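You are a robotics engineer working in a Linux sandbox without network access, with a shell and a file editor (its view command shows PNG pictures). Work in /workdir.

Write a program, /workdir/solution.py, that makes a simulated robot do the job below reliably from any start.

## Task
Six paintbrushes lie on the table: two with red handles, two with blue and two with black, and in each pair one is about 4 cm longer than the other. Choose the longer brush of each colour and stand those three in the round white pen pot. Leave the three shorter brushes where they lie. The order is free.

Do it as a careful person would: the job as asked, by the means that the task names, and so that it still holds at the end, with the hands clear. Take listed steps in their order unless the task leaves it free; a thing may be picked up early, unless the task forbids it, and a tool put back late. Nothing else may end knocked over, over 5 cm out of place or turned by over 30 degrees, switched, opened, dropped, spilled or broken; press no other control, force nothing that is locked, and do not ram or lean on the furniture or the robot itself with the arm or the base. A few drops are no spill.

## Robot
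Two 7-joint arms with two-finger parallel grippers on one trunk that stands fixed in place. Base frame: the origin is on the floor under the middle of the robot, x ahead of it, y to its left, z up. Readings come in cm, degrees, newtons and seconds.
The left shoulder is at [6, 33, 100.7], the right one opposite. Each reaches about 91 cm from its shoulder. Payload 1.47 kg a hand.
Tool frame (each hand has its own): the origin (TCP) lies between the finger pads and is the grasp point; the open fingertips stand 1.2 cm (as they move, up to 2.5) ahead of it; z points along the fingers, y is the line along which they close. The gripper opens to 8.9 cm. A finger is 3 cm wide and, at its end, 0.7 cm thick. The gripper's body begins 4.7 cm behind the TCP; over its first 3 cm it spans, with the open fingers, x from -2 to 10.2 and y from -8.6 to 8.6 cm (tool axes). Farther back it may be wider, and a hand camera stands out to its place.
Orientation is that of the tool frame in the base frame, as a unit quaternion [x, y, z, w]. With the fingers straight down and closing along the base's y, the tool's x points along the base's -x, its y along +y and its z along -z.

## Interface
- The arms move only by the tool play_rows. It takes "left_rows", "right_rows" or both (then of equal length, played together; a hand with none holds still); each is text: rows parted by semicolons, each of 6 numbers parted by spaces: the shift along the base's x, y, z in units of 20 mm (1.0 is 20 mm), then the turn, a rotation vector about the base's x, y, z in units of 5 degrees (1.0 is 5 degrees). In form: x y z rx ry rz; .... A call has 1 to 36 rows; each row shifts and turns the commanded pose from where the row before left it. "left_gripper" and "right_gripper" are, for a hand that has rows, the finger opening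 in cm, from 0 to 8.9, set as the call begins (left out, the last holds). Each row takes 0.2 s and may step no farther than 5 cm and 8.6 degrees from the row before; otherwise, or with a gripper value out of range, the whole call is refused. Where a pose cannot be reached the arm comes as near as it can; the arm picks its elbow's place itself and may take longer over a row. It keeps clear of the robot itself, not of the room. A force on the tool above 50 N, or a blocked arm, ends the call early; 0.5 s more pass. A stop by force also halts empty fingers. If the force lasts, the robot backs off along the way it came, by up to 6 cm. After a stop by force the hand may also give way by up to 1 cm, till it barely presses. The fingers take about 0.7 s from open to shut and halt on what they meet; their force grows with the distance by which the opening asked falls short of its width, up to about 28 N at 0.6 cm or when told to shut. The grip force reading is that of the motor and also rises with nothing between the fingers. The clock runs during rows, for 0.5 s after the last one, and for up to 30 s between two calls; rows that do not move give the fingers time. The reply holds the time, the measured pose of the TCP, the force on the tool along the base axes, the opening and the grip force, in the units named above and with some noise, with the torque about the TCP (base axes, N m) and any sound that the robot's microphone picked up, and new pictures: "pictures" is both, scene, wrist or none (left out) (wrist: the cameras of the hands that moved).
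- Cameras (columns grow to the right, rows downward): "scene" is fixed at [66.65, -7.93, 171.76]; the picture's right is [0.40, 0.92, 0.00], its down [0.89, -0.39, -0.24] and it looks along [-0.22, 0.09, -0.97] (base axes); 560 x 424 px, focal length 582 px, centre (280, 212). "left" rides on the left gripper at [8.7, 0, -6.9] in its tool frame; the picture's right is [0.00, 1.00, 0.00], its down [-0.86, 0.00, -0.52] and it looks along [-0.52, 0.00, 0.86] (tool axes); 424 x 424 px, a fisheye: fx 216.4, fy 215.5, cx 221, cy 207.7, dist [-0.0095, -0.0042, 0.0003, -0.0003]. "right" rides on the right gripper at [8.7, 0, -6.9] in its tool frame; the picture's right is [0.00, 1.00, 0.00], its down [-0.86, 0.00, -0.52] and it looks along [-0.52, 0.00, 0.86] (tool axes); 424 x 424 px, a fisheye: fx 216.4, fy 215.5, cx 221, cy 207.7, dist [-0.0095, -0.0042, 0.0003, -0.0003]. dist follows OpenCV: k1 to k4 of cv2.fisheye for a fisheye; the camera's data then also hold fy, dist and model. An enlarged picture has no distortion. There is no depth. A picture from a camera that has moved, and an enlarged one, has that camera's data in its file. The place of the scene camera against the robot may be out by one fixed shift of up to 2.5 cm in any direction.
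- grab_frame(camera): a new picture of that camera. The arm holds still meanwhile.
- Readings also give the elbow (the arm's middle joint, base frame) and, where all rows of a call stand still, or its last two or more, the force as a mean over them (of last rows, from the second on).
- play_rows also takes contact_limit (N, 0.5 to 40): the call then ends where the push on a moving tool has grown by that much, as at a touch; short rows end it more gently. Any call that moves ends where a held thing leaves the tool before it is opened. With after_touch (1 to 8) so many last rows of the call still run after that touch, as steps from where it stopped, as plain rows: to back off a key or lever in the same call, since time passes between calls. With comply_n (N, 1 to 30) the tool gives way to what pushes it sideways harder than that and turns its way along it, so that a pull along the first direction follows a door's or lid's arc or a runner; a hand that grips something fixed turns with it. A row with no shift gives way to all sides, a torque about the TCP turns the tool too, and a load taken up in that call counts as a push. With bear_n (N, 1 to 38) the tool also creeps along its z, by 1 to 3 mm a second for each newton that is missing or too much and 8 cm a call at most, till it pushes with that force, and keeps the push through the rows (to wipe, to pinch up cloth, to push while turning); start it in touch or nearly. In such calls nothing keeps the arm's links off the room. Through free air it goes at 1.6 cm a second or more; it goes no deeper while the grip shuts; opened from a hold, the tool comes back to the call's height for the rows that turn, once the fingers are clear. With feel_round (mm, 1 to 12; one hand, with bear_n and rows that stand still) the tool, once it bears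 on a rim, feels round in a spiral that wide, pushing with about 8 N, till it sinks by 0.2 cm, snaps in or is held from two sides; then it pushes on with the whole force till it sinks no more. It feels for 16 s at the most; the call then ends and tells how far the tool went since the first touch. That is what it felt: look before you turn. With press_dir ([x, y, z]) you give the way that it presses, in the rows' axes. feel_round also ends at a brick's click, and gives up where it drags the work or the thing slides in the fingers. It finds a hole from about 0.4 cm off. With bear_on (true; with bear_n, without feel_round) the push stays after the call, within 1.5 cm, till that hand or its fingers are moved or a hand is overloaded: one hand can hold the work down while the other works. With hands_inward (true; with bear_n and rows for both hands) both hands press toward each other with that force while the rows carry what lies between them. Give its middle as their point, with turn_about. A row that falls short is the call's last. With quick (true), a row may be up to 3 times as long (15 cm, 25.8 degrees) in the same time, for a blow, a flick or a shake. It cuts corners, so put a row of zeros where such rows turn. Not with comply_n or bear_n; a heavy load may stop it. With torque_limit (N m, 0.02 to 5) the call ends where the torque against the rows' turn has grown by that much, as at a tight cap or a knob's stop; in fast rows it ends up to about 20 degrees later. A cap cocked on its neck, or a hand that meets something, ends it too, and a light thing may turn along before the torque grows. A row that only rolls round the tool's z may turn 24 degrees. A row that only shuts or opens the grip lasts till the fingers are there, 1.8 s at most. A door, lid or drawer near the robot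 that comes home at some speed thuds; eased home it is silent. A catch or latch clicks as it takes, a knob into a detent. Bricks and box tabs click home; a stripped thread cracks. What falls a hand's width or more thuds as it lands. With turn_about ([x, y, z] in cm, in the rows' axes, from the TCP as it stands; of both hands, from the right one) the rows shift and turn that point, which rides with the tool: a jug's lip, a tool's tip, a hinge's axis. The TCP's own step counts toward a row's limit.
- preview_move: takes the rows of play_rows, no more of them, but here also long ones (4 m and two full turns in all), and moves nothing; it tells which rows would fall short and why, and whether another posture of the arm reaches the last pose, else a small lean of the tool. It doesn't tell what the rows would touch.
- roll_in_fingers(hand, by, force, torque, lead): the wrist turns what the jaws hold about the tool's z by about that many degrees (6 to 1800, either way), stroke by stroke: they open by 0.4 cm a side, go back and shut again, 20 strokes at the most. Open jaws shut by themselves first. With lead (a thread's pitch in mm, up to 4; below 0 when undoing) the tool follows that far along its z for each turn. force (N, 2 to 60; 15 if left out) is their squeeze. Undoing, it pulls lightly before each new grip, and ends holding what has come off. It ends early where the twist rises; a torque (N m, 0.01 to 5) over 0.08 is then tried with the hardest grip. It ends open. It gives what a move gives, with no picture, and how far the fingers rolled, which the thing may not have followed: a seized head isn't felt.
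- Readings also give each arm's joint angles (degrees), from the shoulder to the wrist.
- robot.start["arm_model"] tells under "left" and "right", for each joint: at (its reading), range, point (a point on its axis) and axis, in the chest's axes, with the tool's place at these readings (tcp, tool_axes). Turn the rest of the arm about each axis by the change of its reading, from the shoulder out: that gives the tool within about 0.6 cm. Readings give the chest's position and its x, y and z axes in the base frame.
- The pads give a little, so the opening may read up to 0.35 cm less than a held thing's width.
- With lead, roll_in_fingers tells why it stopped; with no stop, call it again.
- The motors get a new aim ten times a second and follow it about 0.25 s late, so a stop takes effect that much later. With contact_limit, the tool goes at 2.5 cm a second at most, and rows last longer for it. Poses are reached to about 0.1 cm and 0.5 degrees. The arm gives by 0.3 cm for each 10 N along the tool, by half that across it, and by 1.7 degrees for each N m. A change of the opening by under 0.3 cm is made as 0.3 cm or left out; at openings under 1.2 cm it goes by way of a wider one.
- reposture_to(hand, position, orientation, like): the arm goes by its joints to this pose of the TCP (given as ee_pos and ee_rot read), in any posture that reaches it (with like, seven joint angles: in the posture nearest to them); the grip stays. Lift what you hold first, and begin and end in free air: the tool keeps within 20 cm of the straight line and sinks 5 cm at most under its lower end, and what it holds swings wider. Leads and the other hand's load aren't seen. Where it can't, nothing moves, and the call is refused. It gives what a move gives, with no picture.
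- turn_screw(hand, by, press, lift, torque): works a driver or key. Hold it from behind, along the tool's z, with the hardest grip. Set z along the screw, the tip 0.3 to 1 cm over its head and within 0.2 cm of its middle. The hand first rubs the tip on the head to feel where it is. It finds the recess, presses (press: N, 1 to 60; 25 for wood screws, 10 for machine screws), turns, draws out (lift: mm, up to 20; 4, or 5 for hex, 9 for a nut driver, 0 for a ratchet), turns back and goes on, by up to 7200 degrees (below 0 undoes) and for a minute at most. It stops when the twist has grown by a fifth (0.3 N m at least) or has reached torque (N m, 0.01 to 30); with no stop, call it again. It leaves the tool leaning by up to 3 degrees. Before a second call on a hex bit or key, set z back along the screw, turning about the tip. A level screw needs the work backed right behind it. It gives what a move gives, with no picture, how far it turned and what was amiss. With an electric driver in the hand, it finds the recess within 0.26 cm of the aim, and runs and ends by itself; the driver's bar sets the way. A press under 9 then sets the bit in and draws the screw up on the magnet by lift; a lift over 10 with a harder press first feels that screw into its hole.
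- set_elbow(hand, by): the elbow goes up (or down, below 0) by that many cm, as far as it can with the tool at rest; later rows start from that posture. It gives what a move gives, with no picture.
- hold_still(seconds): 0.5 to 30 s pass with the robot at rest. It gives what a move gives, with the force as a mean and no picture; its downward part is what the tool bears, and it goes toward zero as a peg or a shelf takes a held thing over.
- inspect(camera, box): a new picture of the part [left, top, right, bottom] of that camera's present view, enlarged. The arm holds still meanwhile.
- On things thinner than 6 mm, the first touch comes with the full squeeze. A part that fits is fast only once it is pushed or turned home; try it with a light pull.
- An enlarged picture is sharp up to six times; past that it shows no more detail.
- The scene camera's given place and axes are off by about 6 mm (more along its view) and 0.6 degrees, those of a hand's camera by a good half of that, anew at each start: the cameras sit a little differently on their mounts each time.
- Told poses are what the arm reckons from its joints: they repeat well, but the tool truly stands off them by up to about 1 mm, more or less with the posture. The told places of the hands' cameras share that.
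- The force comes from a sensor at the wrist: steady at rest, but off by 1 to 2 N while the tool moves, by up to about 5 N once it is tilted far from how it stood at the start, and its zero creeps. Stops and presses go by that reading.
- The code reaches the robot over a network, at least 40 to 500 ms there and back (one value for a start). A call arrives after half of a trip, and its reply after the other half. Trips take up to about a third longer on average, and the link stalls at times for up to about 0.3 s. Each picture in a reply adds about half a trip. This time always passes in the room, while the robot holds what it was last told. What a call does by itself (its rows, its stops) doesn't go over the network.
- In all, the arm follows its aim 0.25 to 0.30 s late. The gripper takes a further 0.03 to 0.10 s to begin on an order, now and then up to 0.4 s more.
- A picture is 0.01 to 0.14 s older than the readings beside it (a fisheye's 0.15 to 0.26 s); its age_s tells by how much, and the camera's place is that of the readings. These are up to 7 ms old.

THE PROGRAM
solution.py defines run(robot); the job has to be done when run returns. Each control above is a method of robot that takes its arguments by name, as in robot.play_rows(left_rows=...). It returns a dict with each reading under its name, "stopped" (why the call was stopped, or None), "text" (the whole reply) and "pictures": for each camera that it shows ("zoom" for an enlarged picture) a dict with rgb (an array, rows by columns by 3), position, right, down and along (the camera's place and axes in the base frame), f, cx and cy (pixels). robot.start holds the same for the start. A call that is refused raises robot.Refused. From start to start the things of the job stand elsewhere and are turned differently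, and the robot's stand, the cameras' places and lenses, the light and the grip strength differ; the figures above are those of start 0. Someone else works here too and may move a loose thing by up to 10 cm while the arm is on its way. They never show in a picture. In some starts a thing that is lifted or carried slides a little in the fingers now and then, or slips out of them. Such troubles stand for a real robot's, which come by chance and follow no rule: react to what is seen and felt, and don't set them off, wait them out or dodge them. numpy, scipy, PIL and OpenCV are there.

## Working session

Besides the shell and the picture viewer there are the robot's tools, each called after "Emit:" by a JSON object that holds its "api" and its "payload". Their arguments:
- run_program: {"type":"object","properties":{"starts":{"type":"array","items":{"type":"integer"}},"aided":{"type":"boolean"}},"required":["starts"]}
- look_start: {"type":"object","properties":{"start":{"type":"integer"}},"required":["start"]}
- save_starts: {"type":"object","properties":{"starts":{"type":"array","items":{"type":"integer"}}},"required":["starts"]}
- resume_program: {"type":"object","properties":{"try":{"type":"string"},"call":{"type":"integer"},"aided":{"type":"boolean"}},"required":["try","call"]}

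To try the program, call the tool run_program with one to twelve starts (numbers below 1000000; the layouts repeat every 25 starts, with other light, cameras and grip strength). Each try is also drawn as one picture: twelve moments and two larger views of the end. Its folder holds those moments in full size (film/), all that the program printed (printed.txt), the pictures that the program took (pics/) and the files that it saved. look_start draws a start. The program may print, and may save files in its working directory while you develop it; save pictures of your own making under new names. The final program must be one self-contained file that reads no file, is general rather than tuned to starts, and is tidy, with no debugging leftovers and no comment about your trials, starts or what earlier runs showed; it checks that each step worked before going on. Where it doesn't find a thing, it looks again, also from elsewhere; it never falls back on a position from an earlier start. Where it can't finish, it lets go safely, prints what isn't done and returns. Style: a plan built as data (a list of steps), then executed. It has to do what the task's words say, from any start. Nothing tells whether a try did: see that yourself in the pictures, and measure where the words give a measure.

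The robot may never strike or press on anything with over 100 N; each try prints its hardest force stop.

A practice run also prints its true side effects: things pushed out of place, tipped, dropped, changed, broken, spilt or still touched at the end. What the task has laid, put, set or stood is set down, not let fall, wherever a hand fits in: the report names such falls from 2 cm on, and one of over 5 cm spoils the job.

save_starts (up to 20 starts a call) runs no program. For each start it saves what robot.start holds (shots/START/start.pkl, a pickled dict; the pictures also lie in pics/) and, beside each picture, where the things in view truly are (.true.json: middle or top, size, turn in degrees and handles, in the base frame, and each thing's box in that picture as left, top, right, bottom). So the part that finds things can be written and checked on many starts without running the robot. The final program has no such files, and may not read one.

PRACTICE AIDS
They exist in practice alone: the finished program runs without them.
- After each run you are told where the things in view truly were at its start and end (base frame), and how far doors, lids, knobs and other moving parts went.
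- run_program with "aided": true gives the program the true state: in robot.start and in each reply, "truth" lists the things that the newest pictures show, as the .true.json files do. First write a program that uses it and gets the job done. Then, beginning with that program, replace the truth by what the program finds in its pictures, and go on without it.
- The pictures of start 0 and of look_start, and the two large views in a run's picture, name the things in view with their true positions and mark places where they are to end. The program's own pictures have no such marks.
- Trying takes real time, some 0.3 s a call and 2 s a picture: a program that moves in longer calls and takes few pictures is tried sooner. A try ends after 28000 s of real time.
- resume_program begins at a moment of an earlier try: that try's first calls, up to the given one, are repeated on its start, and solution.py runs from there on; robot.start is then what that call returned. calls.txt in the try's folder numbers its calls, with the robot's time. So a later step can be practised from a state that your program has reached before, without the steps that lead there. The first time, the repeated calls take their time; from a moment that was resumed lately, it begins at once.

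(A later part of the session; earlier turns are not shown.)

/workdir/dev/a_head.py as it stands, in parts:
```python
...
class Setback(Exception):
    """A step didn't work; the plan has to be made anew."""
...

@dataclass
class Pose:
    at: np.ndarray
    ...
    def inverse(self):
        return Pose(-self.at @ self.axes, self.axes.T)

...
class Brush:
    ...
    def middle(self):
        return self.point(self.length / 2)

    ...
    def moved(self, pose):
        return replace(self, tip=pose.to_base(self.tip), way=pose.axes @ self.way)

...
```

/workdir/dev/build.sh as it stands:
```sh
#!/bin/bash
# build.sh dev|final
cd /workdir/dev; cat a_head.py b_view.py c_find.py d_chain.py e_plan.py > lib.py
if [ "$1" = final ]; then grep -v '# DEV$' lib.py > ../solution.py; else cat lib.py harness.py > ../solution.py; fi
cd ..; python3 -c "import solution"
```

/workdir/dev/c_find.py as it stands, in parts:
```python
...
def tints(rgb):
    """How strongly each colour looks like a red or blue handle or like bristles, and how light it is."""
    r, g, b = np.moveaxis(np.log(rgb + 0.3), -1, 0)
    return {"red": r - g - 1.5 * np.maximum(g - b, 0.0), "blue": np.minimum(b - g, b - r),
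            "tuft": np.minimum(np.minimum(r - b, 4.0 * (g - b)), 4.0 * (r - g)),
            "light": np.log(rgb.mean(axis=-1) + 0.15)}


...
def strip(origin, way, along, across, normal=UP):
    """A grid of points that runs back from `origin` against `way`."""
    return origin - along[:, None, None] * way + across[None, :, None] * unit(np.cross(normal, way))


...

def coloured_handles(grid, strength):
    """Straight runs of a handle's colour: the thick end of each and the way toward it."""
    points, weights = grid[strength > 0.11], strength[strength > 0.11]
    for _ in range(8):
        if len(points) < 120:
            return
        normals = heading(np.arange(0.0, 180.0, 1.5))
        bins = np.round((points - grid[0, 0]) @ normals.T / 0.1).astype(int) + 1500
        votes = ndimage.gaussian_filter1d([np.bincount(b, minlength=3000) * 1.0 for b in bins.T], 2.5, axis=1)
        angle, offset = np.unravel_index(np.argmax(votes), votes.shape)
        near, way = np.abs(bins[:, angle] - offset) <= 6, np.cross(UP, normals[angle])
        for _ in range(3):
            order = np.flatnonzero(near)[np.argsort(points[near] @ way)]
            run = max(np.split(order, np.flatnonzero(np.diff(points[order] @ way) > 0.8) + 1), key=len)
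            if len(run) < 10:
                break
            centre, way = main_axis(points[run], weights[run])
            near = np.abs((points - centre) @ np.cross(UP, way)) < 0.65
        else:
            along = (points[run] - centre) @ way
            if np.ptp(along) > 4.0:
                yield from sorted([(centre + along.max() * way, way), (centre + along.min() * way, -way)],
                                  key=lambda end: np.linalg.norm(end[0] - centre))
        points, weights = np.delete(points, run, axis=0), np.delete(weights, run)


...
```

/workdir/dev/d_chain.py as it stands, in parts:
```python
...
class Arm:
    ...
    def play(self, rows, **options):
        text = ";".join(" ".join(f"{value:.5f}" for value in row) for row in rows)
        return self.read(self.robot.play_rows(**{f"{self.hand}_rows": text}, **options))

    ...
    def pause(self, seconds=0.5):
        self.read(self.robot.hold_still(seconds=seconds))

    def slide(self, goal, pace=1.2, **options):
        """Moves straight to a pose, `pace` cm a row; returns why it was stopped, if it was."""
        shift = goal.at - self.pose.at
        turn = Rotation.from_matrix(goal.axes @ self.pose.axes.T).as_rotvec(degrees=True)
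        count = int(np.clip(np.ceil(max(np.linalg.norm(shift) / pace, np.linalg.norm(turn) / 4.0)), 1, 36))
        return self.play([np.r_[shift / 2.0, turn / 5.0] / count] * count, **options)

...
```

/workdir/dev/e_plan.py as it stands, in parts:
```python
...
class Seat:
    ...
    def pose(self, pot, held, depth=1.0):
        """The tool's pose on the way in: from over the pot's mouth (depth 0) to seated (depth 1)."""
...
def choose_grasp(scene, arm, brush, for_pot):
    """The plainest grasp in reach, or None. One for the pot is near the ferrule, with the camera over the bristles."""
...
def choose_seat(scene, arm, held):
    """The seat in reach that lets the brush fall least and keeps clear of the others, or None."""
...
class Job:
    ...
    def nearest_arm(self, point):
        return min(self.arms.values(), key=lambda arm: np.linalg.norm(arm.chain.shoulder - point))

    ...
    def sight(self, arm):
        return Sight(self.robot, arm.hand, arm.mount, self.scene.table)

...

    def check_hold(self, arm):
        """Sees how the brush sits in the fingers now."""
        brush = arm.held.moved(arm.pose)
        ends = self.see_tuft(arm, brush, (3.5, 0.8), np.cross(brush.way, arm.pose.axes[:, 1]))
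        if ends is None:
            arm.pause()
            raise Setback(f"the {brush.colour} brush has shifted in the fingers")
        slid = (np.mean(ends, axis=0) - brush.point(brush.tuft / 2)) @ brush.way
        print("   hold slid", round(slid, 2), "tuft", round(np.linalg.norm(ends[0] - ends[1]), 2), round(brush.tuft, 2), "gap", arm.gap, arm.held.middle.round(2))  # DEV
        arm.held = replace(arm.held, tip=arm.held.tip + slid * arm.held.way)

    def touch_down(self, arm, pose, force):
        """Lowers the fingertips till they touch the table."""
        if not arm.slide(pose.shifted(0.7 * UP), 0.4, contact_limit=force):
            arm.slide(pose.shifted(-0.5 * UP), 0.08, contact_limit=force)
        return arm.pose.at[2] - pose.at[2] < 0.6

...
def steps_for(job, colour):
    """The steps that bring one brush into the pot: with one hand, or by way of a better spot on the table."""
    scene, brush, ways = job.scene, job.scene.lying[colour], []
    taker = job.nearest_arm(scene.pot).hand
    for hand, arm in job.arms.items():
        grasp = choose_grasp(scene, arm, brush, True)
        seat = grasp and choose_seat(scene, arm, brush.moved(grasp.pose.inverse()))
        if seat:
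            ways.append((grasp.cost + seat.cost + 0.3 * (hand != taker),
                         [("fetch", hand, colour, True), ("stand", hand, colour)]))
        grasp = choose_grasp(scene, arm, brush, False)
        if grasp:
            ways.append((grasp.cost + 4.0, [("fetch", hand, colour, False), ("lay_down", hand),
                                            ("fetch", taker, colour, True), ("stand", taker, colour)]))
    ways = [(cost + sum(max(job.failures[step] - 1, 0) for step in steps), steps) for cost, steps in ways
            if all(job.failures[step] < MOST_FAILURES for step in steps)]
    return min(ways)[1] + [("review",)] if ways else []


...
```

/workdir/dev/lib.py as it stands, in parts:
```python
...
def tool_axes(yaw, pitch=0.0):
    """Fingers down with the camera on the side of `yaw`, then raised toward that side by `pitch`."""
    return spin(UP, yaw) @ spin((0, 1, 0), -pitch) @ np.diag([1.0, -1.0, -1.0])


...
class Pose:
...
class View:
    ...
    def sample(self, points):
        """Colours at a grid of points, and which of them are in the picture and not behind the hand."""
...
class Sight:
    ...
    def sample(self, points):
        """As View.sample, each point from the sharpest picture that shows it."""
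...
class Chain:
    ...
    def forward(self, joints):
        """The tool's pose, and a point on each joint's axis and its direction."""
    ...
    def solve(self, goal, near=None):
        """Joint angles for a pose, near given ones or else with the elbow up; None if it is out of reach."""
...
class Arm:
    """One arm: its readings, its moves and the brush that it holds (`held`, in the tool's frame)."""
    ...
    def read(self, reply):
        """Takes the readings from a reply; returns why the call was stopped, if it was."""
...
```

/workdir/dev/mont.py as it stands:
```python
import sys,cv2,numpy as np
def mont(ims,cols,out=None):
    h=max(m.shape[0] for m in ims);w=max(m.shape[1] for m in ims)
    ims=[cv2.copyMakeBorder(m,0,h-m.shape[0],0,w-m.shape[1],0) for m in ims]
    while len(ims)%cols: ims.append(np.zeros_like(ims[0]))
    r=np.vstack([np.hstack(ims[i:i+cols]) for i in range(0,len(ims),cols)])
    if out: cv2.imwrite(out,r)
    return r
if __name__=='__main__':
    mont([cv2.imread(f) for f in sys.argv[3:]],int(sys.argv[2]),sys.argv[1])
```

View /workdir/runs/008_start0/film.png

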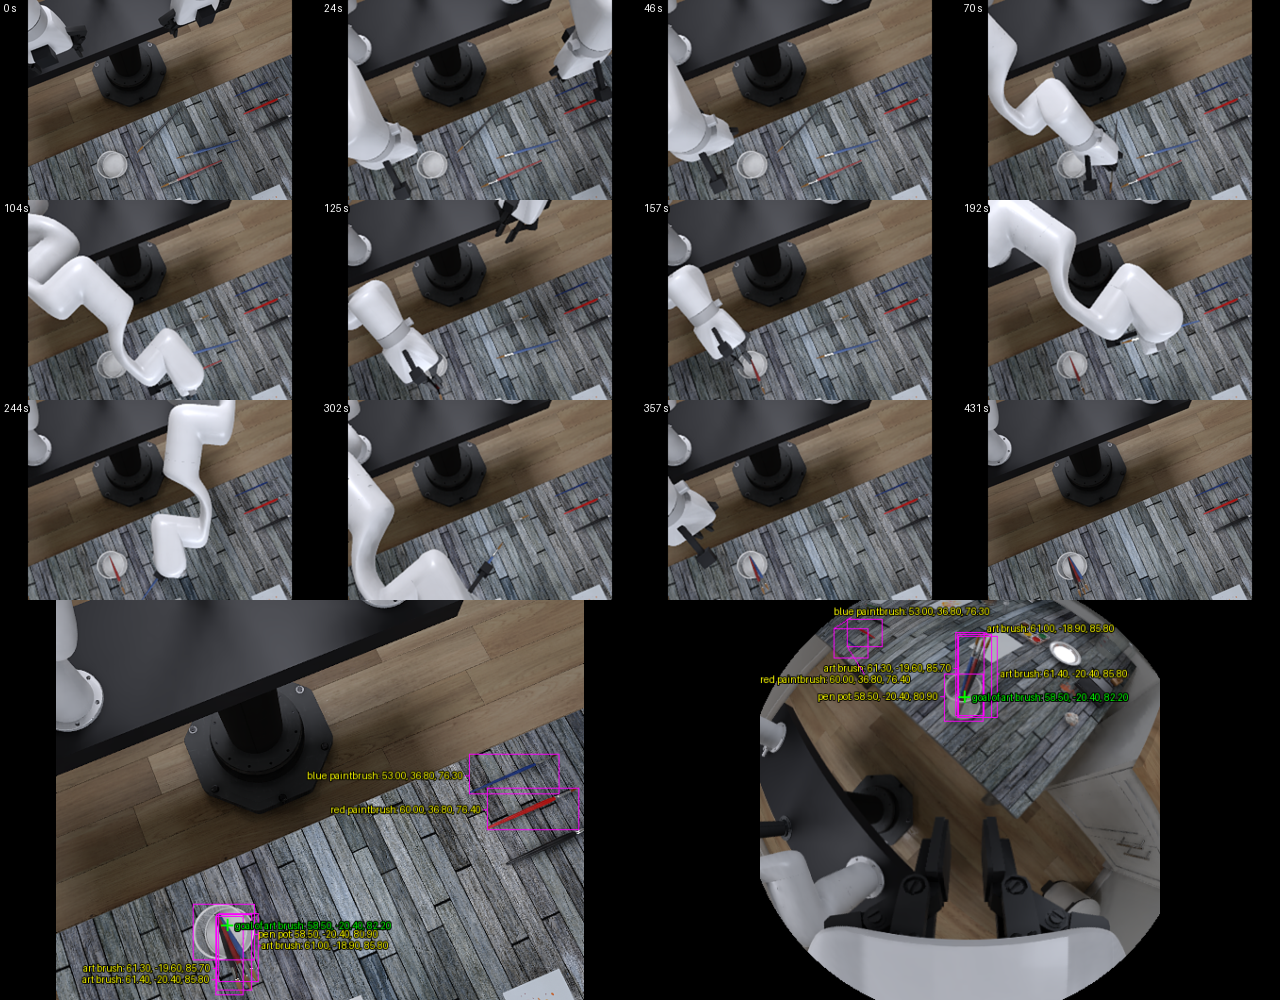

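```bash
cd /workdir && grep -n -i -E "refus|reposture" runs/008_start0/calls.txt | sed -n '12,19p' | cut -c1-420
```

```text
80:80 48.6 s reposture_to
95:95 52.7 s reposture_to
107:107 67.0 s reposture_to
112:112 77.9 s reposture_to
117:117 97.6 s reposture_to
129:129 101.0 s reposture_to
141:141 114.3 s reposture_to
142:142 116.4 s reposture_to
```

```bash
cd /workdir && cat dev/lib.py > solution.py && cat >> solution.py <<'EOF'

def run(robot):
    import pickle
    st = dict(robot.start)
    print(sorted(st.keys()))
    class R:
        start = st
        def __getattr__(s, n): return getattr(robot, n)
    if 'arm_model' not in st:
        import glob
        st.update({k: v for k, v in pickle.load(open('/workdir/shots/0/start.pkl','rb')).items() if k == 'arm_model'})
    arm = Arm(R(), 'right')
    home = arm.joints.copy()
    def go(j):
        g = arm.chain.forward(j)[0]
        try:
            r = robot.reposture_to(hand='right', position=g.at.tolist(), like=j.tolist(), orientation=Rotation.from_matrix(g.axes).as_quat().tolist())
            arm.read(r); return 'ok %s' % arm.joints.round()
        except robot.Refused as e: return str(e)
    for at, pitch in (((64,-19,102),66), ((64,-19,112),66), ((64,-19,102),58), ((70,-19,102),66), ((64,-33,102),66), ((64,-19,122),66), ((64,-19,102),80)):
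        j = arm.chain.solve(Pose(np.array(at, float), tool_axes(14, pitch)))
        print(at, pitch, j.round(), go(j), '|', go(home))
EOF
```

```text
(no output)
```

Emit:
{"api": "resume_program", "payload": {"try": "008_start0", "call": 107, "aided": true}}

```text
start 0: the program ran to its end; ended at 92 s after 14 calls; force stops 0; side effects: jar of brushes art brush2 is still touched; picture: runs/009_start0/film.png
truly, at the start (base frame, cm): art brush middle [71.0, 2.2, 76.5], turned -91.0 degrees; pen pot middle [58.2, -20.2, 80.9], turned -166.0 degrees; art brush middle [65.9, 10.7, 76.5], turned -98.0 degrees; art brush middle [53.1, -1.5, 76.5], turned -68.0 degrees; blue paintbrush middle [53.0, 36.8, 76.3], turned 0.0 degrees
truly, at the end (base frame, cm): art brush middle [71.0, 2.2, 76.5], turned -91.0 degrees; pen pot middle [58.2, -20.2, 80.9], turned -166.0 degrees; art brush middle [65.9, 10.7, 76.5], turned -98.0 degrees; art brush middle [61.3, -7.2, 89.7], turned -29.0 degrees; blank card middle [83.5, -10.0, 76.0], turned -93.0 degrees; orange paint pan middle [96.5, -9.2, 76.6], turned -90.0 degrees; yellow paint pan middle [96.5, -13.0, 76.6], turned -50.0 degrees; red paint pan middle [96.5, -16.8, 76.6], turned -10.0 degrees; paint tin middle [98.5, -13.0, 76.6], turned -90.0 degrees; paper ball middle [78.0, -43.0, 77.5], turned -70.0 degrees; brown paint pan middle [100.5, -9.2, 76.6], turned 30.0 degrees; blue paint pan middle [100.5, -13.0, 76.6], turned 70.0 degrees; blue paintbrush middle [53.0, 36.8, 76.3], turned 0.0 degrees; green paint pan middle [100.5, -16.8, 76.6], turned 110.0 degrees; spray button middle [102.2, 1.8, 84.1], slid to -0.0 (shut 0.0, open 0.5); spray bottle cap middle [102.2, 1.8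, 83.7], turned -90.0 degrees
truly, parts that move: spray button slides from 0 (shut) to 5 (open) mm: -0 at the start, -0 to -0 on the way, -0 at the end
['arm_model', 'chest axes', 'chest position', 'left_contact_force', 'left_ee_pos', 'left_ee_rot', 'left_elbow', 'left_finger_gap', 'left_ft_torque', 'left_grip_force', 'left_joint angles', 'pictures', 'right_contact_force', 'right_ee_pos', 'right_ee_rot', 'right_elbow', 'right_finger_gap', 'right_ft_torque', 'right_grip_force', 'right_joint angles', 'stopped', 'text', 'time', 'truth']
(64, -19, 102) 66 [ 12.   6.   1. 140.  -2. -32.   1.] ok [ 14.   6.  -2. 140.  -3. -32.   2.] | ok [ 25.  14.  -2. 120.  -4.  13.  53.]
(64, -19, 112) 66 [ 14.  -5.  -2. 134.  -6. -15.   5.] it found no way there; nothing moved | ok [ 25.  14.  -2. 120.  -4.  13.  53.]
(64, -19, 102) 58 [ 11.   3.   1. 137.  -3. -18.   3.] it found no way there; nothing moved | ok [ 25.  14.  -2. 120.  -4.  13.  53.]
(70, -19, 102) 66 [  8.  16.   3. 127.  -5. -28.   3.] ok [ 10.  15.   1. 127.  -6. -28.   4.] | ok [ 24.  14.  -1. 120.  -4.  13.  53.]
(64, -33, 102) 66 [-33.   8.  18. 136. -46. -36.  25.] ok [-32.   8.  17. 136. -47. -36.  26.] | ok [ 24.  14.  -2. 120.  -4.  13.  53.]
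(64, -19, 122) 66 [ 14. -11.  -0. 123.   2.   2.  -3.] ok [ 14. -12.   0. 123.   3.   3.  -3.] | ok [ 25.  14.  -2. 120.  -2.  13.  52.]
(64, -19, 102) 80 [ 13.  17.   0. 140.  -1. -57.   0.] ok [ 76.  68. -90. 136. -21. -69.  77.] | ok [ 25.  14.  -2. 120.  -3.  13.  53.]
```

```bash
cd /workdir && awk '$2>120 && $2<131' runs/008_start0/calls.txt | tr '\n' ';'; cd runs/008_start0/pics; ls | awk -F_ '$1>=145 && $1<=160' | grep png | tr '\n' ' '; python3 ../../../dev/mont.py /tmp/m.png 3 $(ls | awk -F_ '$1>=151 && $1<=158' | grep png); python3 -c "
import cv2;m=cv2.imread('/tmp/m.png');print(m.shape);cv2.imwrite('/tmp/m.png',cv2.resize(m,None,fx=1300/m.shape[1],fy=1300/m.shape[1],interpolation=cv2.INTER_AREA))"
```

```text
144 120.9 s reposture_to;145 121.0 s grab_frame;146 121.2 s grab_frame;147 121.3 s inspect;148 121.5 s inspect;149 122.4 s play_rows;150 124.8 s play_rows;151 124.9 s grab_frame;152 125.1 s inspect;153 125.2 s grab_frame;154 125.4 s inspect;155 128.9 s play_rows;156 129.0 s grab_frame;157 129.2 s inspect;158 130.3 s hold_still;146_right.png 147_zoom.png 150_right.png 151_zoom.png 157_right.png 158_zoom.png (424, 1272, 3)
```

View /tmp/m.png

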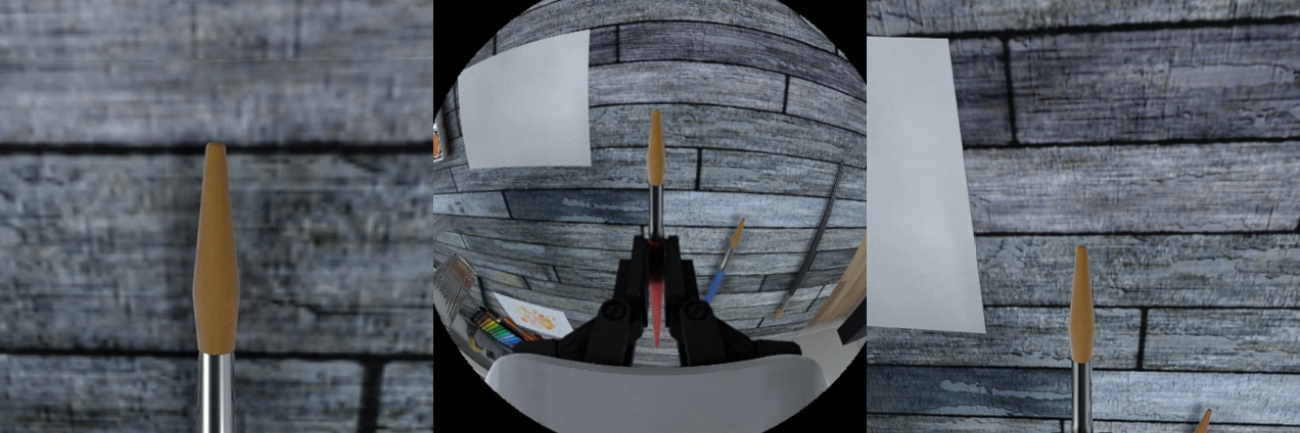

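```bash
cd /workdir/runs/008_start0/pics; ls | awk -F_ '$1>=159 && $1<=185' | grep png | tr '\n' ' '; cat 157_right.json | head -c 700; cat > /workdir/dev/mv.sh <<'EOF'
#!/bin/bash
# mv.sh cols width files...
c=$1; w=$2; shift; shift
python3 /workdir/dev/mont.py /tmp/m.png $c "$@"
python3 -c "
import cv2;m=cv2.imread('/tmp/m.png');k=min(1,$w/m.shape[1]);cv2.imwrite('/tmp/m.png',cv2.resize(m,None,fx=k,fy=k,interpolation=cv2.INTER_AREA))"
EOF
chmod +x /workdir/dev/mv.sh; /workdir/dev/mv.sh 4 1400 $(ls | awk -F_ '$1>=163 && $1<=177' | grep png | sed -n '1,2p;4,5p;7,10p')
```

```text
164_left.png 165_right.png 166_zoom.png 167_zoom.png 171_right.png 172_zoom.png 173_left.png 174_zoom.png 176_right.png 177_zoom.png {"position": [70.31, -9.99, 91.57], "right": [-0.9976, 0.0051, -0.0698], "down": [-0.0317, 0.8563, 0.5155], "along": [0.0624, 0.5165, -0.8541], "f": 216.4, "cx": 221.0, "cy": 207.7, "fy": 215.5, "dist": [-0.0095, -0.0042, 0.0003, -0.0003], "model": "fisheye", "age_s": 0.224}
```

View /tmp/m.png

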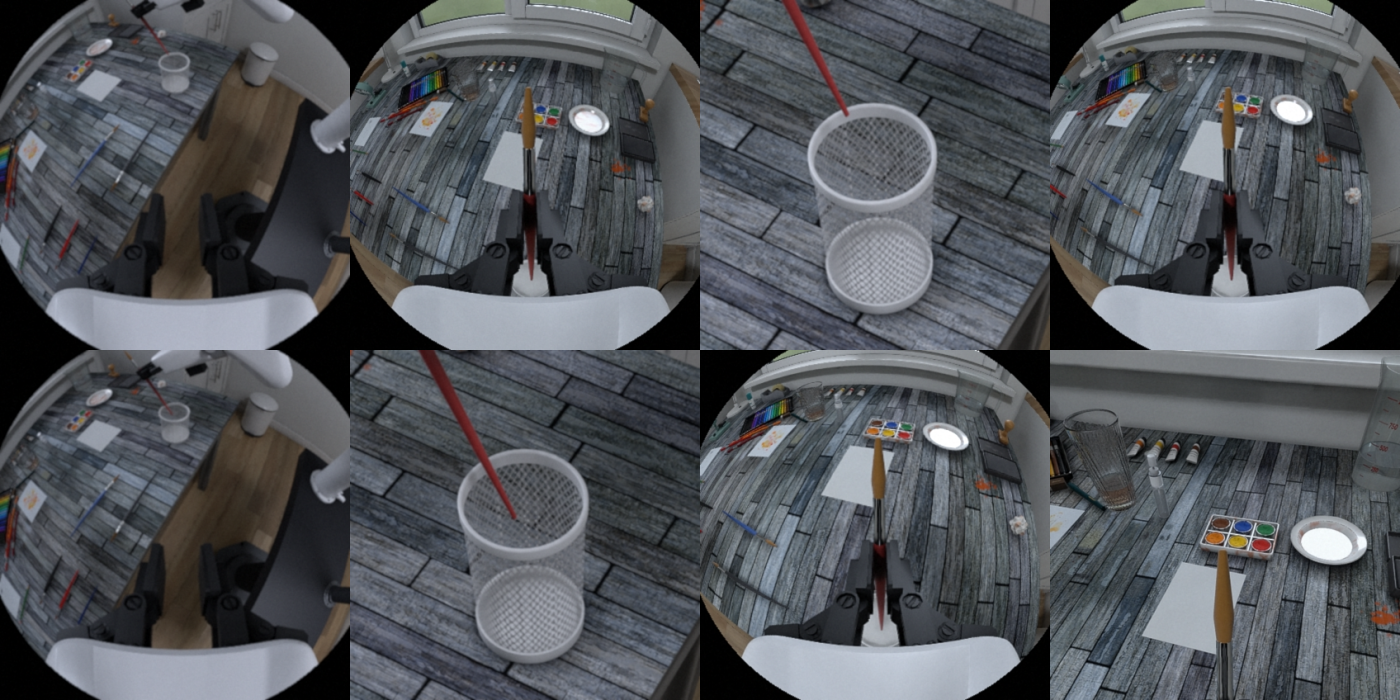

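```bash
cd /workdir && cat > dev/ed.py <<'EOF'
class Ed:
    def __init__(s, p): s.p = '/workdir/dev/' + p; s.s = open(s.p).read()
    def rep(s, a, b):
        assert s.s.count(a) == 1, (s.s.count(a), a)
        s.s = s.s.replace(a, b); return s
    def between(s, a, b, new):
        i = s.s.index(a); j = s.s.index(b, i + 1) if b else len(s.s)
        s.s = s.s[:i] + new + s.s[j:]; return s
    def save(s): open(s.p, 'w').write(s.s)
EOF
cd dev && python3 - <<'EOF'
from ed import Ed
e=Ed('d_chain.py')
e.between('    def slide(', None, '''    def follow(self, poses, **options):
        """Moves through poses, one a row; returns why it was stopped, if it was."""
        return self.play([np.r_[(b.at - a.at) / 2.0, turn_between(a, b) / 5.0]
                          for a, b in zip([self.pose] + poses, poses)], **options)

    def slide(self, goal, pace=1.2, **options):
        """Moves straight to a pose, `pace` cm a row; returns why it was stopped, if it was."""
        shift, turn = goal.at - self.pose.at, turn_between(self.pose, goal)
        count = int(np.clip(np.ceil(max(np.linalg.norm(shift) / pace, np.linalg.norm(turn) / 4.0)), 1, 36))
        return self.play([np.r_[shift / 2.0, turn / 5.0] / count] * count, **options)

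    def swing(self, joints):
        """Moves by the joints, in pieces short enough to stay on the straight way between the postures."""
        postures = np.linspace(self.joints, joints, int(np.abs(joints - self.joints)[:6].max() // 60.0) + 2)
        for before, posture in zip(postures, postures[1:]):
            goal = self.chain.forward(posture)[0]
            try:
                stopped = self.read(self.robot.reposture_to(
                    hand=self.hand, position=goal.at.tolist(), like=posture.tolist(),
                    orientation=Rotation.from_matrix(goal.axes).as_quat().tolist()))
            except self.robot.Refused:
                print("   REFUSED", posture.round())  # DEV
                way = np.linspace(before, posture, int(np.abs(posture - before).sum() / 6.0) + 3)[1:]
                stopped = any(self.follow([self.chain.forward(step)[0] for step in part], contact_limit=None)
                              for part in np.array_split(way, len(way) // 36 + 1))
            if stopped or np.linalg.norm(self.pose.at - goal.at) > 1.5:
                self.pause()
                raise Setback(f"the {self.hand} arm didn't arrive")
'''.replace(', contact_limit=None','')).rep('def follow(self, poses, **options)','def follow(self, poses)').rep('poses, poses)], **options)','poses, poses)])').save()
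e=Ed('a_head.py')
e.rep('''@dataclass
class Table:''','''def turn_between(first, second):
    """The rotation vector from one pose to another."""
    return Rotation.from_matrix(second.axes @ first.axes.T).as_rotvec(degrees=True)


@dataclass
class Table:''').save()
e=Ed('c_find.py')
e.rep('''def coloured_handles(''','''def measure_slide(sight, brush, normal):
    """How far a brush is off along its own axis, going by where its bristles meet the ferrule; None if not seen."""
    step, count = 0.04, 35
    along = brush.tuft + np.arange(-5.5, 4.5, step)
    rgb, seen = sight.sample(strip(brush.tip, brush.way, along, np.linspace(-0.15, 0.15, 5), normal))
    tuft = np.clip(np.median(tints(rgb)["tuft"], axis=1), 0.0, 0.3) / 0.3
    edge = np.correlate(tuft, np.repeat([1.0, -1.0], count) / count, "valid")
    return brush.tuft - along[np.argmax(edge) + count] if edge.max() > 0.5 else None


def coloured_handles(''').rep('rgb, seen = sight.sample(strip(brush.tip, brush.way, along, np.lin','rgb, _ = sight.sample(strip(brush.tip, brush.way, along, np.lin').save()
e=Ed('e_plan.py')
e.between('    def check_hold(','    def touch_down(','''    def check_hold(self, arm):
        """Sees how the brush sits in the fingers now, if its bristles are before the camera."""
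        if arm.held.way[0] < 0.0:
            return
        brush = arm.held.moved(arm.pose)
        slid = measure_slide(self.sight(arm), brush, np.cross(brush.way, arm.pose.axes[:, 1]))
        if slid is None:
            arm.pause()
            raise Setback(f"the {brush.colour} brush has shifted in the fingers")
        print("   hold slid", round(slid, 2), "gap", arm.gap, arm.held.middle.round(2))  # DEV
        arm.held = replace(arm.held, tip=arm.held.tip + slid * arm.held.way)

''')
e.between('    taker = job.nearest_arm(scene.pot).hand','    ways = [(cost + sum','''    taker = job.nearest_arm(scene.pot)
    direct = [("fetch", taker.hand, colour, True), ("stand", taker.hand, colour)]
    grasp = choose_grasp(scene, taker, brush, True)
    seat = grasp and choose_seat(scene, taker, brush.moved(grasp.pose.inverse()))
    if seat:
        ways.append((grasp.cost + seat.cost, direct))
    for hand, arm in job.arms.items():
        grasp = choose_grasp(scene, arm, brush, False)
        if grasp:
            ways.append((grasp.cost + 5.0, [("fetch", hand, colour, False), ("lay_down", hand)] + direct))
''').save()
EOF
cd ..; dev/build.sh dev; cat > dev/ev.py <<'EOF'
import sys,glob,re
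for d in sorted(glob.glob('/workdir/runs/%s_*'%sys.argv[1]),key=lambda d:int(d.split('start')[-1])):
    L=open(d+'/log.txt').read().split('\n')
    out=[]
    steps=[l.split()[0][:3]+(l.split()[1][0] if len(l.split())>1 else '') for l in L if l and l[0]!=' ' and l.split()[0] in('fetch','lay_down','stand','search_pot','search_brushes')]
    pots=[tuple(float(x) for x in re.findall(r'-?\d+\.?\d*',l)[:2]) for l in L if l.startswith('   pot')]
    slid=[float(l.split()[2]) for l in L if l.startswith('   hold')]
    span=max((abs(a[0]-b[0])+abs(a[1]-b[1]) for a,b in zip(pots,pots[1:])),default=0)
    print(d.split('start')[-1],' '.join(steps),'| odd',sum('ODD' in l for l in L),'ref',sum('REFUSED' in l for l in L),'potjump %.1f'%span,'slid',[s for s in slid if abs(s)>0.35])
EOF
```

```text
(no output)
```

Emit:
{"api": "run_program", "payload": {"starts": [1,2,3,4,5,6], "aided": true}}

```text
start 1: the program ran to its end; ended at 331 s after 325 calls; force stops 0; side effects: none; picture: runs/010_start1/film.png
truly, at the start (base frame, cm): art brush middle [77.1, 28.9, 76.5], turned 84.0 degrees; pen pot middle [62.5, -19.5, 80.9], turned -76.0 degrees; art brush middle [54.0, 30.8, 76.5], turned -90.0 degrees; art brush middle [59.0, 15.0, 76.5], turned -90.0 degrees; blue paintbrush middle [58.0, 36.8, 76.3], turned 0.0 degrees; red paintbrush middle [65.0, 36.8, 76.4], turned 0.0 degrees
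truly, at the end (base frame, cm): art brush middle [65.5, -19.5, 85.8], turned 10.0 degrees; pen pot middle [62.6, -19.3, 80.9], turned -76.0 degrees; art brush middle [65.2, -17.9, 85.8], turned 19.0 degrees; art brush middle [65.4, -18.7, 85.7], turned 14.0 degrees; blue paintbrush middle [58.0, 36.8, 76.3], turned 0.0 degrees
truly, parts that move: spray button slides from 0 (shut) to 5 (open) mm: -0 at the start, -0 to -0 on the way, -0 at the end
setback: the black brush has moved | setback: the black brush isn't where it was | setback: the red brush has slipped out of the fingers | done: the three longer brushes stand in the pot | cpu 68

start 2: the program ran to its end; ended at 321 s after 291 calls; force stops 0; side effects: none; picture: runs/010_start2/film.png
truly, at the start (base frame, cm): art brush middle [76.2, 20.3, 76.5], turned -85.0 degrees; pen pot middle [58.9, -13.8, 80.9], turned 24.0 degrees; art brush middle [67.0, 9.3, 76.5], turned -95.0 degrees; art brush middle [60.4, 4.5, 76.5], turned 86.0 degrees; blue paintbrush middle [58.0, 36.8, 76.3], turned 0.0 degrees; red paintbrush middle [65.0, 36.8, 76.4], turned 0.0 degrees
truly, at the end (base frame, cm): art brush middle [61.1, -11.8, 85.8], turned 30.0 degrees; pen pot middle [58.9, -13.8, 80.9], turned 24.0 degrees; art brush middle [61.6, -12.5, 85.7], turned 24.0 degrees; art brush middle [61.8, -13.3, 85.8], turned 19.0 degrees; blue paintbrush middle [58.0, 36.8, 76.3], turned 0.0 degrees
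truly, parts that move: spray button slides from 0 (shut) to 5 (open) mm: -0 at the start, -0 to -0 on the way, -0 at the end
done: the three longer brushes stand in the pot | cpu 31

start 3: the program ran to its end; ended at 680 s after 494 calls; force stops 0; side effects: none; picture: runs/010_start3/film.png
truly, at the start (base frame, cm): art brush middle [58.3, -6.2, 76.5], turned -100.0 degrees; pen pot middle [64.6, -34.6, 80.9], turned -24.0 degrees; art brush middle [70.9, 9.1, 76.5], turned 91.0 degrees; art brush middle [53.7, 3.1, 76.5], turned -92.0 degrees
truly, at the end (base frame, cm): art brush middle [67.6, -34.3, 85.7], turned 0.0 degrees; pen pot middle [64.6, -34.6, 80.9], turned -24.0 degrees; art brush middle [64.4, -13.8, 76.5], turned 30.0 degrees; art brush middle [64.6, -19.7, 76.5], turned 30.0 degrees; blue paintbrush middle [53.0, 31.8, 76.3], turned 0.0 degrees
truly, parts that move: spray button slides from 0 (shut) to 5 (open) mm: -0 at the start, -0 to -0 on the way, -0 at the end
ht camera doesn't see the table | setback: the right camera doesn't see the table | setback: the right camera doesn't see the table | setback: the right camera doesn't see the table | setback: the right camera doesn't see the table | setback: the right camera doesn't see the table | setback: the right camera doesn't see the table | setback: the right camera doesn't see the table | setback: the right camera doesn't see the table | setback: the right camera doesn't see the table | setback: the right camera doesn't see the table | setback: the right camera doesn't see the table | not done: the longer blue brush doesn't stand in the pot | not done: the longer black brush doesn't stand in the pot | cpu 131

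start 4: the program ran to its end; ended at 407 s after 461 calls; force stops 0; side effects: none; picture: runs/010_start4/film.png
truly, at the start (base frame, cm): art brush middle [71.7, 11.2, 76.5], turned -61.0 degrees; pen pot middle [57.2, -15.1, 80.9], turned 153.0 degrees; art brush middle [61.0, 15.0, 76.5], turned -90.0 degrees; art brush middle [52.8, 8.3, 76.5], turned 58.0 degrees
truly, at the end (base frame, cm): art brush middle [59.8, -13.6, 85.7], turned 31.0 degrees; pen pot middle [57.2, -15.1, 80.9], turned 153.0 degrees; art brush middle [60.0, -14.4, 85.7], turned 25.0 degrees; art brush middle [59.3, -13.0, 85.8], turned 35.0 degrees; blue paintbrush middle [53.0, 36.8, 76.3], turned 0.0 degrees; red paintbrush middle [60.0, 36.8, 76.4], turned 0.0 degrees
truly, parts that move: spray button slides from 0 (shut) to 5 (open) mm: -0 at the start, -0 to -0 on the way, -0 at the end
setback: the red brush has shifted in the fingers | setback: the left hand finds no place to look from | setback: the left arm didn't arrive | done: the three longer brushes stand in the pot | cpu 60

start 5: the program ran to its end; ended at 462 s after 402 calls; force stops 0; side effects: none; picture: runs/010_start5/film.png
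truly, at the start (base frame, cm): art brush middle [66.1, -5.9, 76.5], turned -169.0 degrees; pen pot middle [71.2, -23.1, 80.9], turned -169.0 degrees; art brush middle [66.0, 10.0, 76.5], turned -90.0 degrees; art brush middle [58.3, 9.2, 76.5], turned 118.0 degrees; blue paintbrush middle [58.0, 31.8, 76.3], turned 0.0 degrees
truly, at the end (base frame, cm): art brush middle [74.1, -22.5, 85.6], turned 11.0 degrees; pen pot middle [71.2, -23.1, 80.9], turned -169.0 degrees; art brush middle [64.6, -8.7, 76.5], turned 60.0 degrees; art brush middle [60.3, 3.3, 76.5], turned -90.0 degrees; blue paintbrush middle [58.0, 31.8, 76.3], turned 0.0 degrees
truly, parts that move: spray button slides from 0 (shut) to 5 (open) mm: -0 at the start, -0 to -0 on the way, -0 at the end
ht camera doesn't see the table | setback: the right camera doesn't see the table | setback: the right camera doesn't see the table | setback: the right camera doesn't see the table | setback: the right camera doesn't see the table | setback: the right camera doesn't see the table | setback: the right camera doesn't see the table | setback: the right camera doesn't see the table | setback: the right camera doesn't see the table | setback: the right camera doesn't see the table | setback: the right camera doesn't see the table | setback: the right camera doesn't see the table | not done: the longer blue brush doesn't stand in the pot | not done: the longer black brush doesn't stand in the pot | cpu 39

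start 6: the program ran to its end; ended at 490 s after 343 calls; force stops 0; side effects: none; picture: runs/010_start6/film.png
truly, at the start (base frame, cm): art brush middle [70.2, 12.0, 76.5], turned 99.0 degrees; pen pot middle [65.7, -30.1, 80.9], turned 56.0 degrees; art brush middle [66.0, 15.0, 76.5], turned -90.0 degrees; art brush middle [57.3, 14.5, 76.5], turned -79.0 degrees
truly, at the end (base frame, cm): art brush middle [64.6, -5.9, 76.5], turned -60.0 degrees; pen pot middle [65.7, -30.1, 80.9], turned 57.0 degrees; art brush middle [68.7, -30.5, 85.7], turned -2.0 degrees; art brush middle [68.6, -29.4, 85.7], turned 6.0 degrees; blue paintbrush middle [58.0, 36.8, 76.3], turned 0.0 degrees
truly, parts that move: spray button slides from 0 (shut) to 5 (open) mm: -0 at the start, -0 to -0 on the way, -0 at the end
setback: the right camera doesn't see the table | setback: the right camera doesn't see the table | setback: the right camera doesn't see the table | setback: the right camera doesn't see the table | setback: the right camera doesn't see the table | setback: the right camera doesn't see the table | not done: the longer red brush doesn't stand in the pot | cpu 33
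```

```bash
cd /workdir; python3 dev/ev.py 010; echo; grep -n -B12 -A1 "setback" runs/010_start1/log.txt | grep -v "hold_s\|pot \[" | cut -c1-125 | sed 's/      //' | head -50; echo ======; grep -E "^[a-z]|inhand|hold slid" runs/010_start4/log.txt | cut -c1-125 | head -70
```

```text
1 fetr fetr sea fetr star fetr star fetl layl sea fetr star | odd 1 ref 1 potjump 0.5 slid [-0.58]
2 fetr star fetr star fetl layl fetr star | odd 1 ref 1 potjump 0.4 slid []
3 fetr fetr sea fetr star fetr star star layr fetr star star layr fetr star star layr fetl layl fetr star star layr fetr star star layr fetr star star layr | odd 0 ref 1 potjump 0.2 slid []
4 fetr star fetl layl fetr layr fetr star star fetr star star | odd 0 ref 2 potjump 0.6 slid [0.38]
5 fetr star fetr star star layr fetr star star layr fetr star star layr fetr star star layr fetr star star layr fetr star star layr | odd 0 ref 0 potjump 0.2 slid [-0.74, -0.38]
6 fetr star fetr star fetl layl fetr star star layr fetr star star layr fetr star star layr | odd 0 ref 0 potjump 0.2 slid [0.42, -0.7]

14-. 23.6 repost l [57.88, 22.05, 108.67] 2.39 [0.1, 0.1, 0.2] [9, 8, 3, 89, -1, 80, 12]  
15-. 29.5 repost r [57.84, -22.03, 108.61] 2.36 [-0.2, -0.1, -0.1] [10, 8, 2, 89, -1, 81, 13]  
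16-red: 22.6 and 18.5 cm long
17-blue: 22.6 and 18.4 cm long
18-black: 22.7 and 18.4 cm long
19-fetch right black True
20-. 50.8 repost l [37.94, 42.01, 113.98] 2.39 [0.1, 0.4, 0.1] [-29, -37, -8, 129, 30, 82, -83]  
21-. 54.9 repost r [52.25, 18.53, 99.05] 2.36 [-0.1, -0.1, 0.3] [47, 43, -2, 53, 8, 77, 134]  
22-   seen black [59.03 14.93 76.34] -89.6 22.5 2.96
23-. 57.6 repost r [59.12, 11.21, 84.61] 2.36 [0.6, 0.2, 0.0] [42, 54, -5, 57, 5, 70, 127]  
24-   tuft shift [-0.32  0.02 -0.  ] cost 0.0
25-. 60.4 play_r r [58.65, 11.3, 79.79] 2.36 [0.1, -0.1, 0.3] [43, 56, -6, 61, 5, 64, 128]  
26:setback: the black brush has moved
27-back_off
30-. 66.5 play_r r [58.67, 11.34, 84.39] 2.36 [-0.3, 0.1, 0.4] [43, 53, -6, 58, 5, 69, 128]  
31-fetch right black True
32-. 84.3 repost r [52.32, 18.52, 98.61] 2.36 [0.0, 0.0, 0.1] [47, 44, -3, 52, 8, 78, 134]  
33:setback: the black brush isn't where it was
34-back_off
--
152-   tuft shift [-0.11  0.27 -0.  ] cost 0.0
153-. 246.5 play_r l [77.26, 33.05, 79.98] 2.39 [0.1, 0.3, 0.1] [1, 65, -2, 44, 2, 71, 83]  
154-   tuft shift [ 0.17 -0.44 -0.  ] cost 0.0
155-. 248.1 play_r l [77.4, 32.59, 79.26] 2.39 [0.2, 0.1, 0.2] [1, 66, -2, 43, 2, 71, 84]  
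156-. 251.7 play_r l [77.39, 32.58, 78.53] 2.39 [0.1, 0.2, 1.1] [1, 66, -2, 43, 2, 70, 83] stopped in row 15 (left hand
157-   touch [ 0.   -0.    0.04]
158-. 253.5 play_r l [77.39, 32.58, 78.54] 0.93 [0.1, 0.1, 0.3] [1, 66, -2, 43, 2, 70, 83]  
159-. 255.8 play_r l [77.34, 32.59, 84.52] 0.93 [0.3, 0.3, 0.0] [1, 64, -2, 38, 2, 78, 83]  
160-    T [77.0, 28.9, 82.5] 84.0 1 [82.0, 83.0] inhand [-3.7, 0.1, 2.0] [1.0, -0.01, -0.02]
161-   hold slid -0.18 gap 0.93 [-3.68  0.    2.21]
162-lay_down left
163-. 259.4 repost l [65.94, 8.6, 84.74] 0.0 [-0.7, 1.5, -0.1] [21, 42, 1, 77, -1, 61, -30] stopped (left hand): the he
164:setback: the red brush has slipped out of the fingers
165-back_off
======
calibrate
compare
red: 22.6 and 18.5 cm long
blue: 22.6 and 18.3 cm long
black: 22.5 and 18.4 cm long
fetch right blue True
    T [60.8, 15.0, 82.5] -91.0 2 [82.0, 83.0] inhand [-3.6, -0.1, 2.0] [1.0, 0.01, -0.03]
   hold slid -0.1 gap 0.92 [-3.68  0.    2.03]
stand right blue
    T [62.9, -13.2, 97.8] 18.0 58 [88.0, 107.6] inhand [-3.5, -0.0, 2.0] [1.0, 0.01, -0.0]
   hold slid 0.18 gap 0.92 [-3.78  0.    2.03]
    T [62.0, -13.4, 94.3] 19.0 59 [84.4, 104.1] inhand [-3.5, -0.1, 2.0] [1.0, 0.0, -0.01]
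   hold slid 0.02 gap 0.92 [-3.6   0.    2.03]
    T [60.4, -14.0, 87.5] 19.0 58 [77.7, 97.3] inhand [-3.5, -0.1, 2.1] [1.0, 0.0, -0.0]
   hold slid -0.02 gap 0.92 [-3.58  0.    2.03]
review
fetch left red False
    T [71.6, 11.1, 82.4] -61.0 0 [81.9, 82.9] inhand [-2.4, -0.0, 2.1] [1.0, 0.01, -0.0]
   hold slid -0.1 gap 0.92 [-2.7   0.    2.04]
lay_down left
fetch right red True
    T [59.4, 8.2, 82.5] -121.0 2 [82.0, 83.0] inhand [-3.7, -0.0, 2.0] [1.0, 0.01, -0.03]
setback: the red brush has shifted in the fingers
back_off
lay_down right
fetch right red True
    T [66.7, -27.0, 82.5] 0.0 0 [82.0, 83.0] inhand [-3.7, -0.0, 2.0] [1.0, -0.01, 0.0]
   hold slid -0.14 gap 0.92 [-3.8  -0.    2.02]
stand right red
setback: the left hand finds no place to look from
back_off
stand right red
    T [60.4, -11.0, 98.7] 35.0 66 [88.2, 109.1] inhand [-3.4, 0.0, 2.0] [1.0, -0.0, -0.01]
    T [60.4, -10.9, 98.7] 35.0 66 [88.2, 109.1] inhand [-3.4, -0.1, 2.0] [1.0, -0.0, -0.01]
   hold slid 0.38 gap 0.92 [-3.94 -0.    2.02]
    T [59.9, -11.5, 94.9] 35.0 66 [84.5, 105.4] inhand [-3.4, 0.0, 2.1] [1.0, -0.0, -0.01]
   hold slid -0.02 gap 0.92 [-3.56  0.    2.02]
    T [58.8, -12.1, 88.3] 34.0 66 [77.9, 98.8] inhand [-3.4, -0.0, 2.1] [1.0, -0.0, -0.02]
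   hold slid 0.02 gap 0.92 [-3.58  0.    2.02]
review
fetch right black True
    T [52.8, 8.2, 82.5] 58.0 0 [82.0, 83.0] inhand [-3.9, 0.0, 2.0] [1.0, -0.0, -0.0]
   hold slid -0.18 gap 0.92 [-3.69 -0.    2.02]
stand right black
setback: the left arm didn't arrive
back_off
stand right black
    T [60.3, -11.0, 98.3] 34.0 65 [87.9, 108.7] inhand [-3.7, 0.0, 2.0] [1.0, 0.0, 0.0]
   hold slid 0.06 gap 0.92 [-3.87 -0.    2.02]
    T [59.9, -11.6, 95.0] 34.0 65 [84.6, 105.4] inhand [-3.6, -0.0, 2.0] [1.0, 0.0, -0.0]
   hold slid 0.14 gap 0.92 [-3.81  0.    2.02]
    T [58.7, -12.1, 88.2] 34.0 65 [77.8, 98.6] inhand [-3.5, 0.0, 2.1] [1.0, -0.0, -0.01]
   hold slid 0.02 gap 0.92 [-3.67  0.    2.02]
review
withdraw
done: the three longer brushes stand in the pot
```

```bash
cd /workdir && grep -n -B4 -A0 -E "no place|didn't arrive" runs/010_start4/log.txt | cut -c1-200 | sed 's/      //'; grep -h -B2 ODD runs/010_start[12]/log.txt | cut -c1-200; sed -n '163,185p' runs/010_start1/log.txt | cut -c1-230| sed 's/      //'; python3 - <<'EOF'
import glob,json,numpy as np
for f in sorted(glob.glob('/workdir/runs/010_start4/pics/*_right.json')):
    j=json.load(open(f)); p=j['position']
    if abs(p[2]-91.4)<0.6: print(f[-15:],p)
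EOF
```

```text
144-   seat [-2.8  0.4  0.6] 34 25 1.54
145-. 276.6 repost r [70.32, -27.08, 98.05] 0.92 [-0.2, 0.5, -0.7] [5, 37, 0, 62, 0, 80, 6]  
146-. 278.5 repost r [75.4, -26.67, 99.35] 0.92 [-0.5, 0.5, 0.1] [-1, 22, 8, 99, -22, 23, 16]  
147-. 280.4 repost r [59.97, -11.13, 102.59] 0.92 [-0.5, 0.6, 0.2] [-11, 6, 20, 137, -44, -33, 25]  
148:setback: the left hand finds no place to look from
--
214-. 363.4 repost l [3.38, 23.62, 106.9] 2.35 [-1.1, -0.1, 0.8] [82, -83, 31, 147, -1, 110, 20]  
215-   REFUSED [ 137. -106.   50.  156.  -16.  124.   71.]
216-. 366.3 play_r l [3.54, 26.74, 106.72] 2.35 [-0.7, 0.4, 0.8] [87, -97, 37, 149, -2, 113, 23]  
217-. 367.4 hold_s r [60.08, -11.15, 102.5] 0.92 [-0.3, 1.0, -0.2] [-8, 7, 16, 136, -45, -33, 26]  
218:setback: the left arm didn't arrive
   hold slid -0.18 gap 0.93 [-3.68  0.    2.21]
lay_down left
      . 259.4 repost l [65.94, 8.6, 84.74] 0.0 [-0.7, 1.5, -0.1] [21, 42, 1, 77, -1, 61, -30] stopped (left hand): the held thing left the tool; the commanded pose is now the measured one ODD [ 28.  3
--
      . 97.9 repost r [61.6, 1.91, 97.93] 0.92 [-0.2, -0.2, 0.2] [37, 40, -8, 58, 5, 82, 124]  
      . 100.0 repost r [68.88, -3.87, 98.4] 0.92 [-0.4, 0.2, 0.0] [27, 24, -3, 94, 2, 33, 63]  
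      . 102.4 repost r [65.37, -11.65, 102.55] 0.92 [-0.3, 0.3, 0.1] [26, 8, -8, 129, -8, -15, 8]  ODD [ 20.   8.   0. 129.  -0. -15.   0.]
. 259.4 repost l [65.94, 8.6, 84.74] 0.0 [-0.7, 1.5, -0.1] [21, 42, 1, 77, -1, 61, -30] stopped (left hand): the held thing left the tool; the commanded pose is now the measured one ODD [ 28.  36.   2.  87.  -1.  57. -60.]
setback: the red brush has slipped out of the fingers
back_off
. 261.0 hold_s r [38.06, -41.94, 113.97] 1.89 [-0.1, 0.0, 0.3] [-28, -37, -8, 129, 30, 82, -83]  
. 262.6 play_r l [65.82, 8.1, 84.83] 1.89 [0.3, 0.0, 0.1] [22, 42, 2, 77, -1, 61, -29]  
. 264.2 hold_s r [38.04, -41.96, 113.97] 1.89 [-0.2, 0.1, 0.3] [-28, -37, -8, 129, 30, 82, -83]  
search_brushes
. 265.8 repost l [57.83, 22.06, 108.67] 1.89 [0.4, 0.3, 0.4] [13, 8, -1, 88, 0, 81, 12]  
   seen blue [57.83 36.9  76.34] 90.1 18.5 2.01
   seen black [71.88 37.04 76.34] 90.0 18.5 1.58
   seen red [64.85 36.88 76.34] 89.8 18.6 1.58
   seen red [66.24 10.24 76.34] -41.0 22.7 2.88
fetch right red True
. 274.6 repost l [38.05, 41.99, 113.98] 1.89 [0.0, 0.5, 0.5] [-29, -37, -7, 129, 30, 82, -82]  
. 277.2 repost r [56.33, -24.45, 110.62] 1.89 [0.2, 0.1, 0.0] [3, 3, 1, 92, 13, 82, 2]  
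. 279.8 repost r [55.41, 11.98, 96.54] 1.89 [-0.2, -0.1, 0.0] [46, 44, -4, 54, -3, 81, 85]  
   seen red [66.23 10.31 76.34] -40.5 22.8 2.96
. 283.0 play_r r [55.43, 11.95, 96.58] 2.36 [0.1, 0.0, 0.2] [46, 44, -4, 55, -3, 81, 85]  
. 285.0 repost r [68.83, 7.77, 84.63] 2.36 [-0.2, -0.2, 0.4] [32, 64, 0, 40, 3, 67, 72]  
   tuft shift [-0.33  0.16 -0.  ] cost 2.68
. 288.7 play_r r [68.59, 7.63, 79.67] 2.36 [-0.3, 0.1, 0.2] [32, 64, 0, 49, 4, 58, 72]  
   tuft shift [-0.02  0.09 -0.  ] cost 2.68
. 289.9 play_r r [68.56, 7.86, 79.17] 2.36 [-0.2, 0.1, 0.1] [33, 66, 0, 46, 4, 60, 71]  
/259_right.json [60.77, 2.73, 91.58]
/269_right.json [60.65, 2.86, 91.45]
/354_right.json [53.14, -2.34, 91.59]
/364_right.json [53.12, -2.22, 91.56]
/385_right.json [79.08, -26.93, 91.75]
/395_right.json [79.03, -26.96, 91.5]
/446_right.json [59.31, 19.22, 91.52]
/456_right.json [59.42, 18.97, 91.47]
```

```bash
cd /workdir/runs/010_start4/pics && /workdir/dev/mv.sh 3 1300 354_right.png 364_right.png 395_right.png
```

```text
(no output)
```

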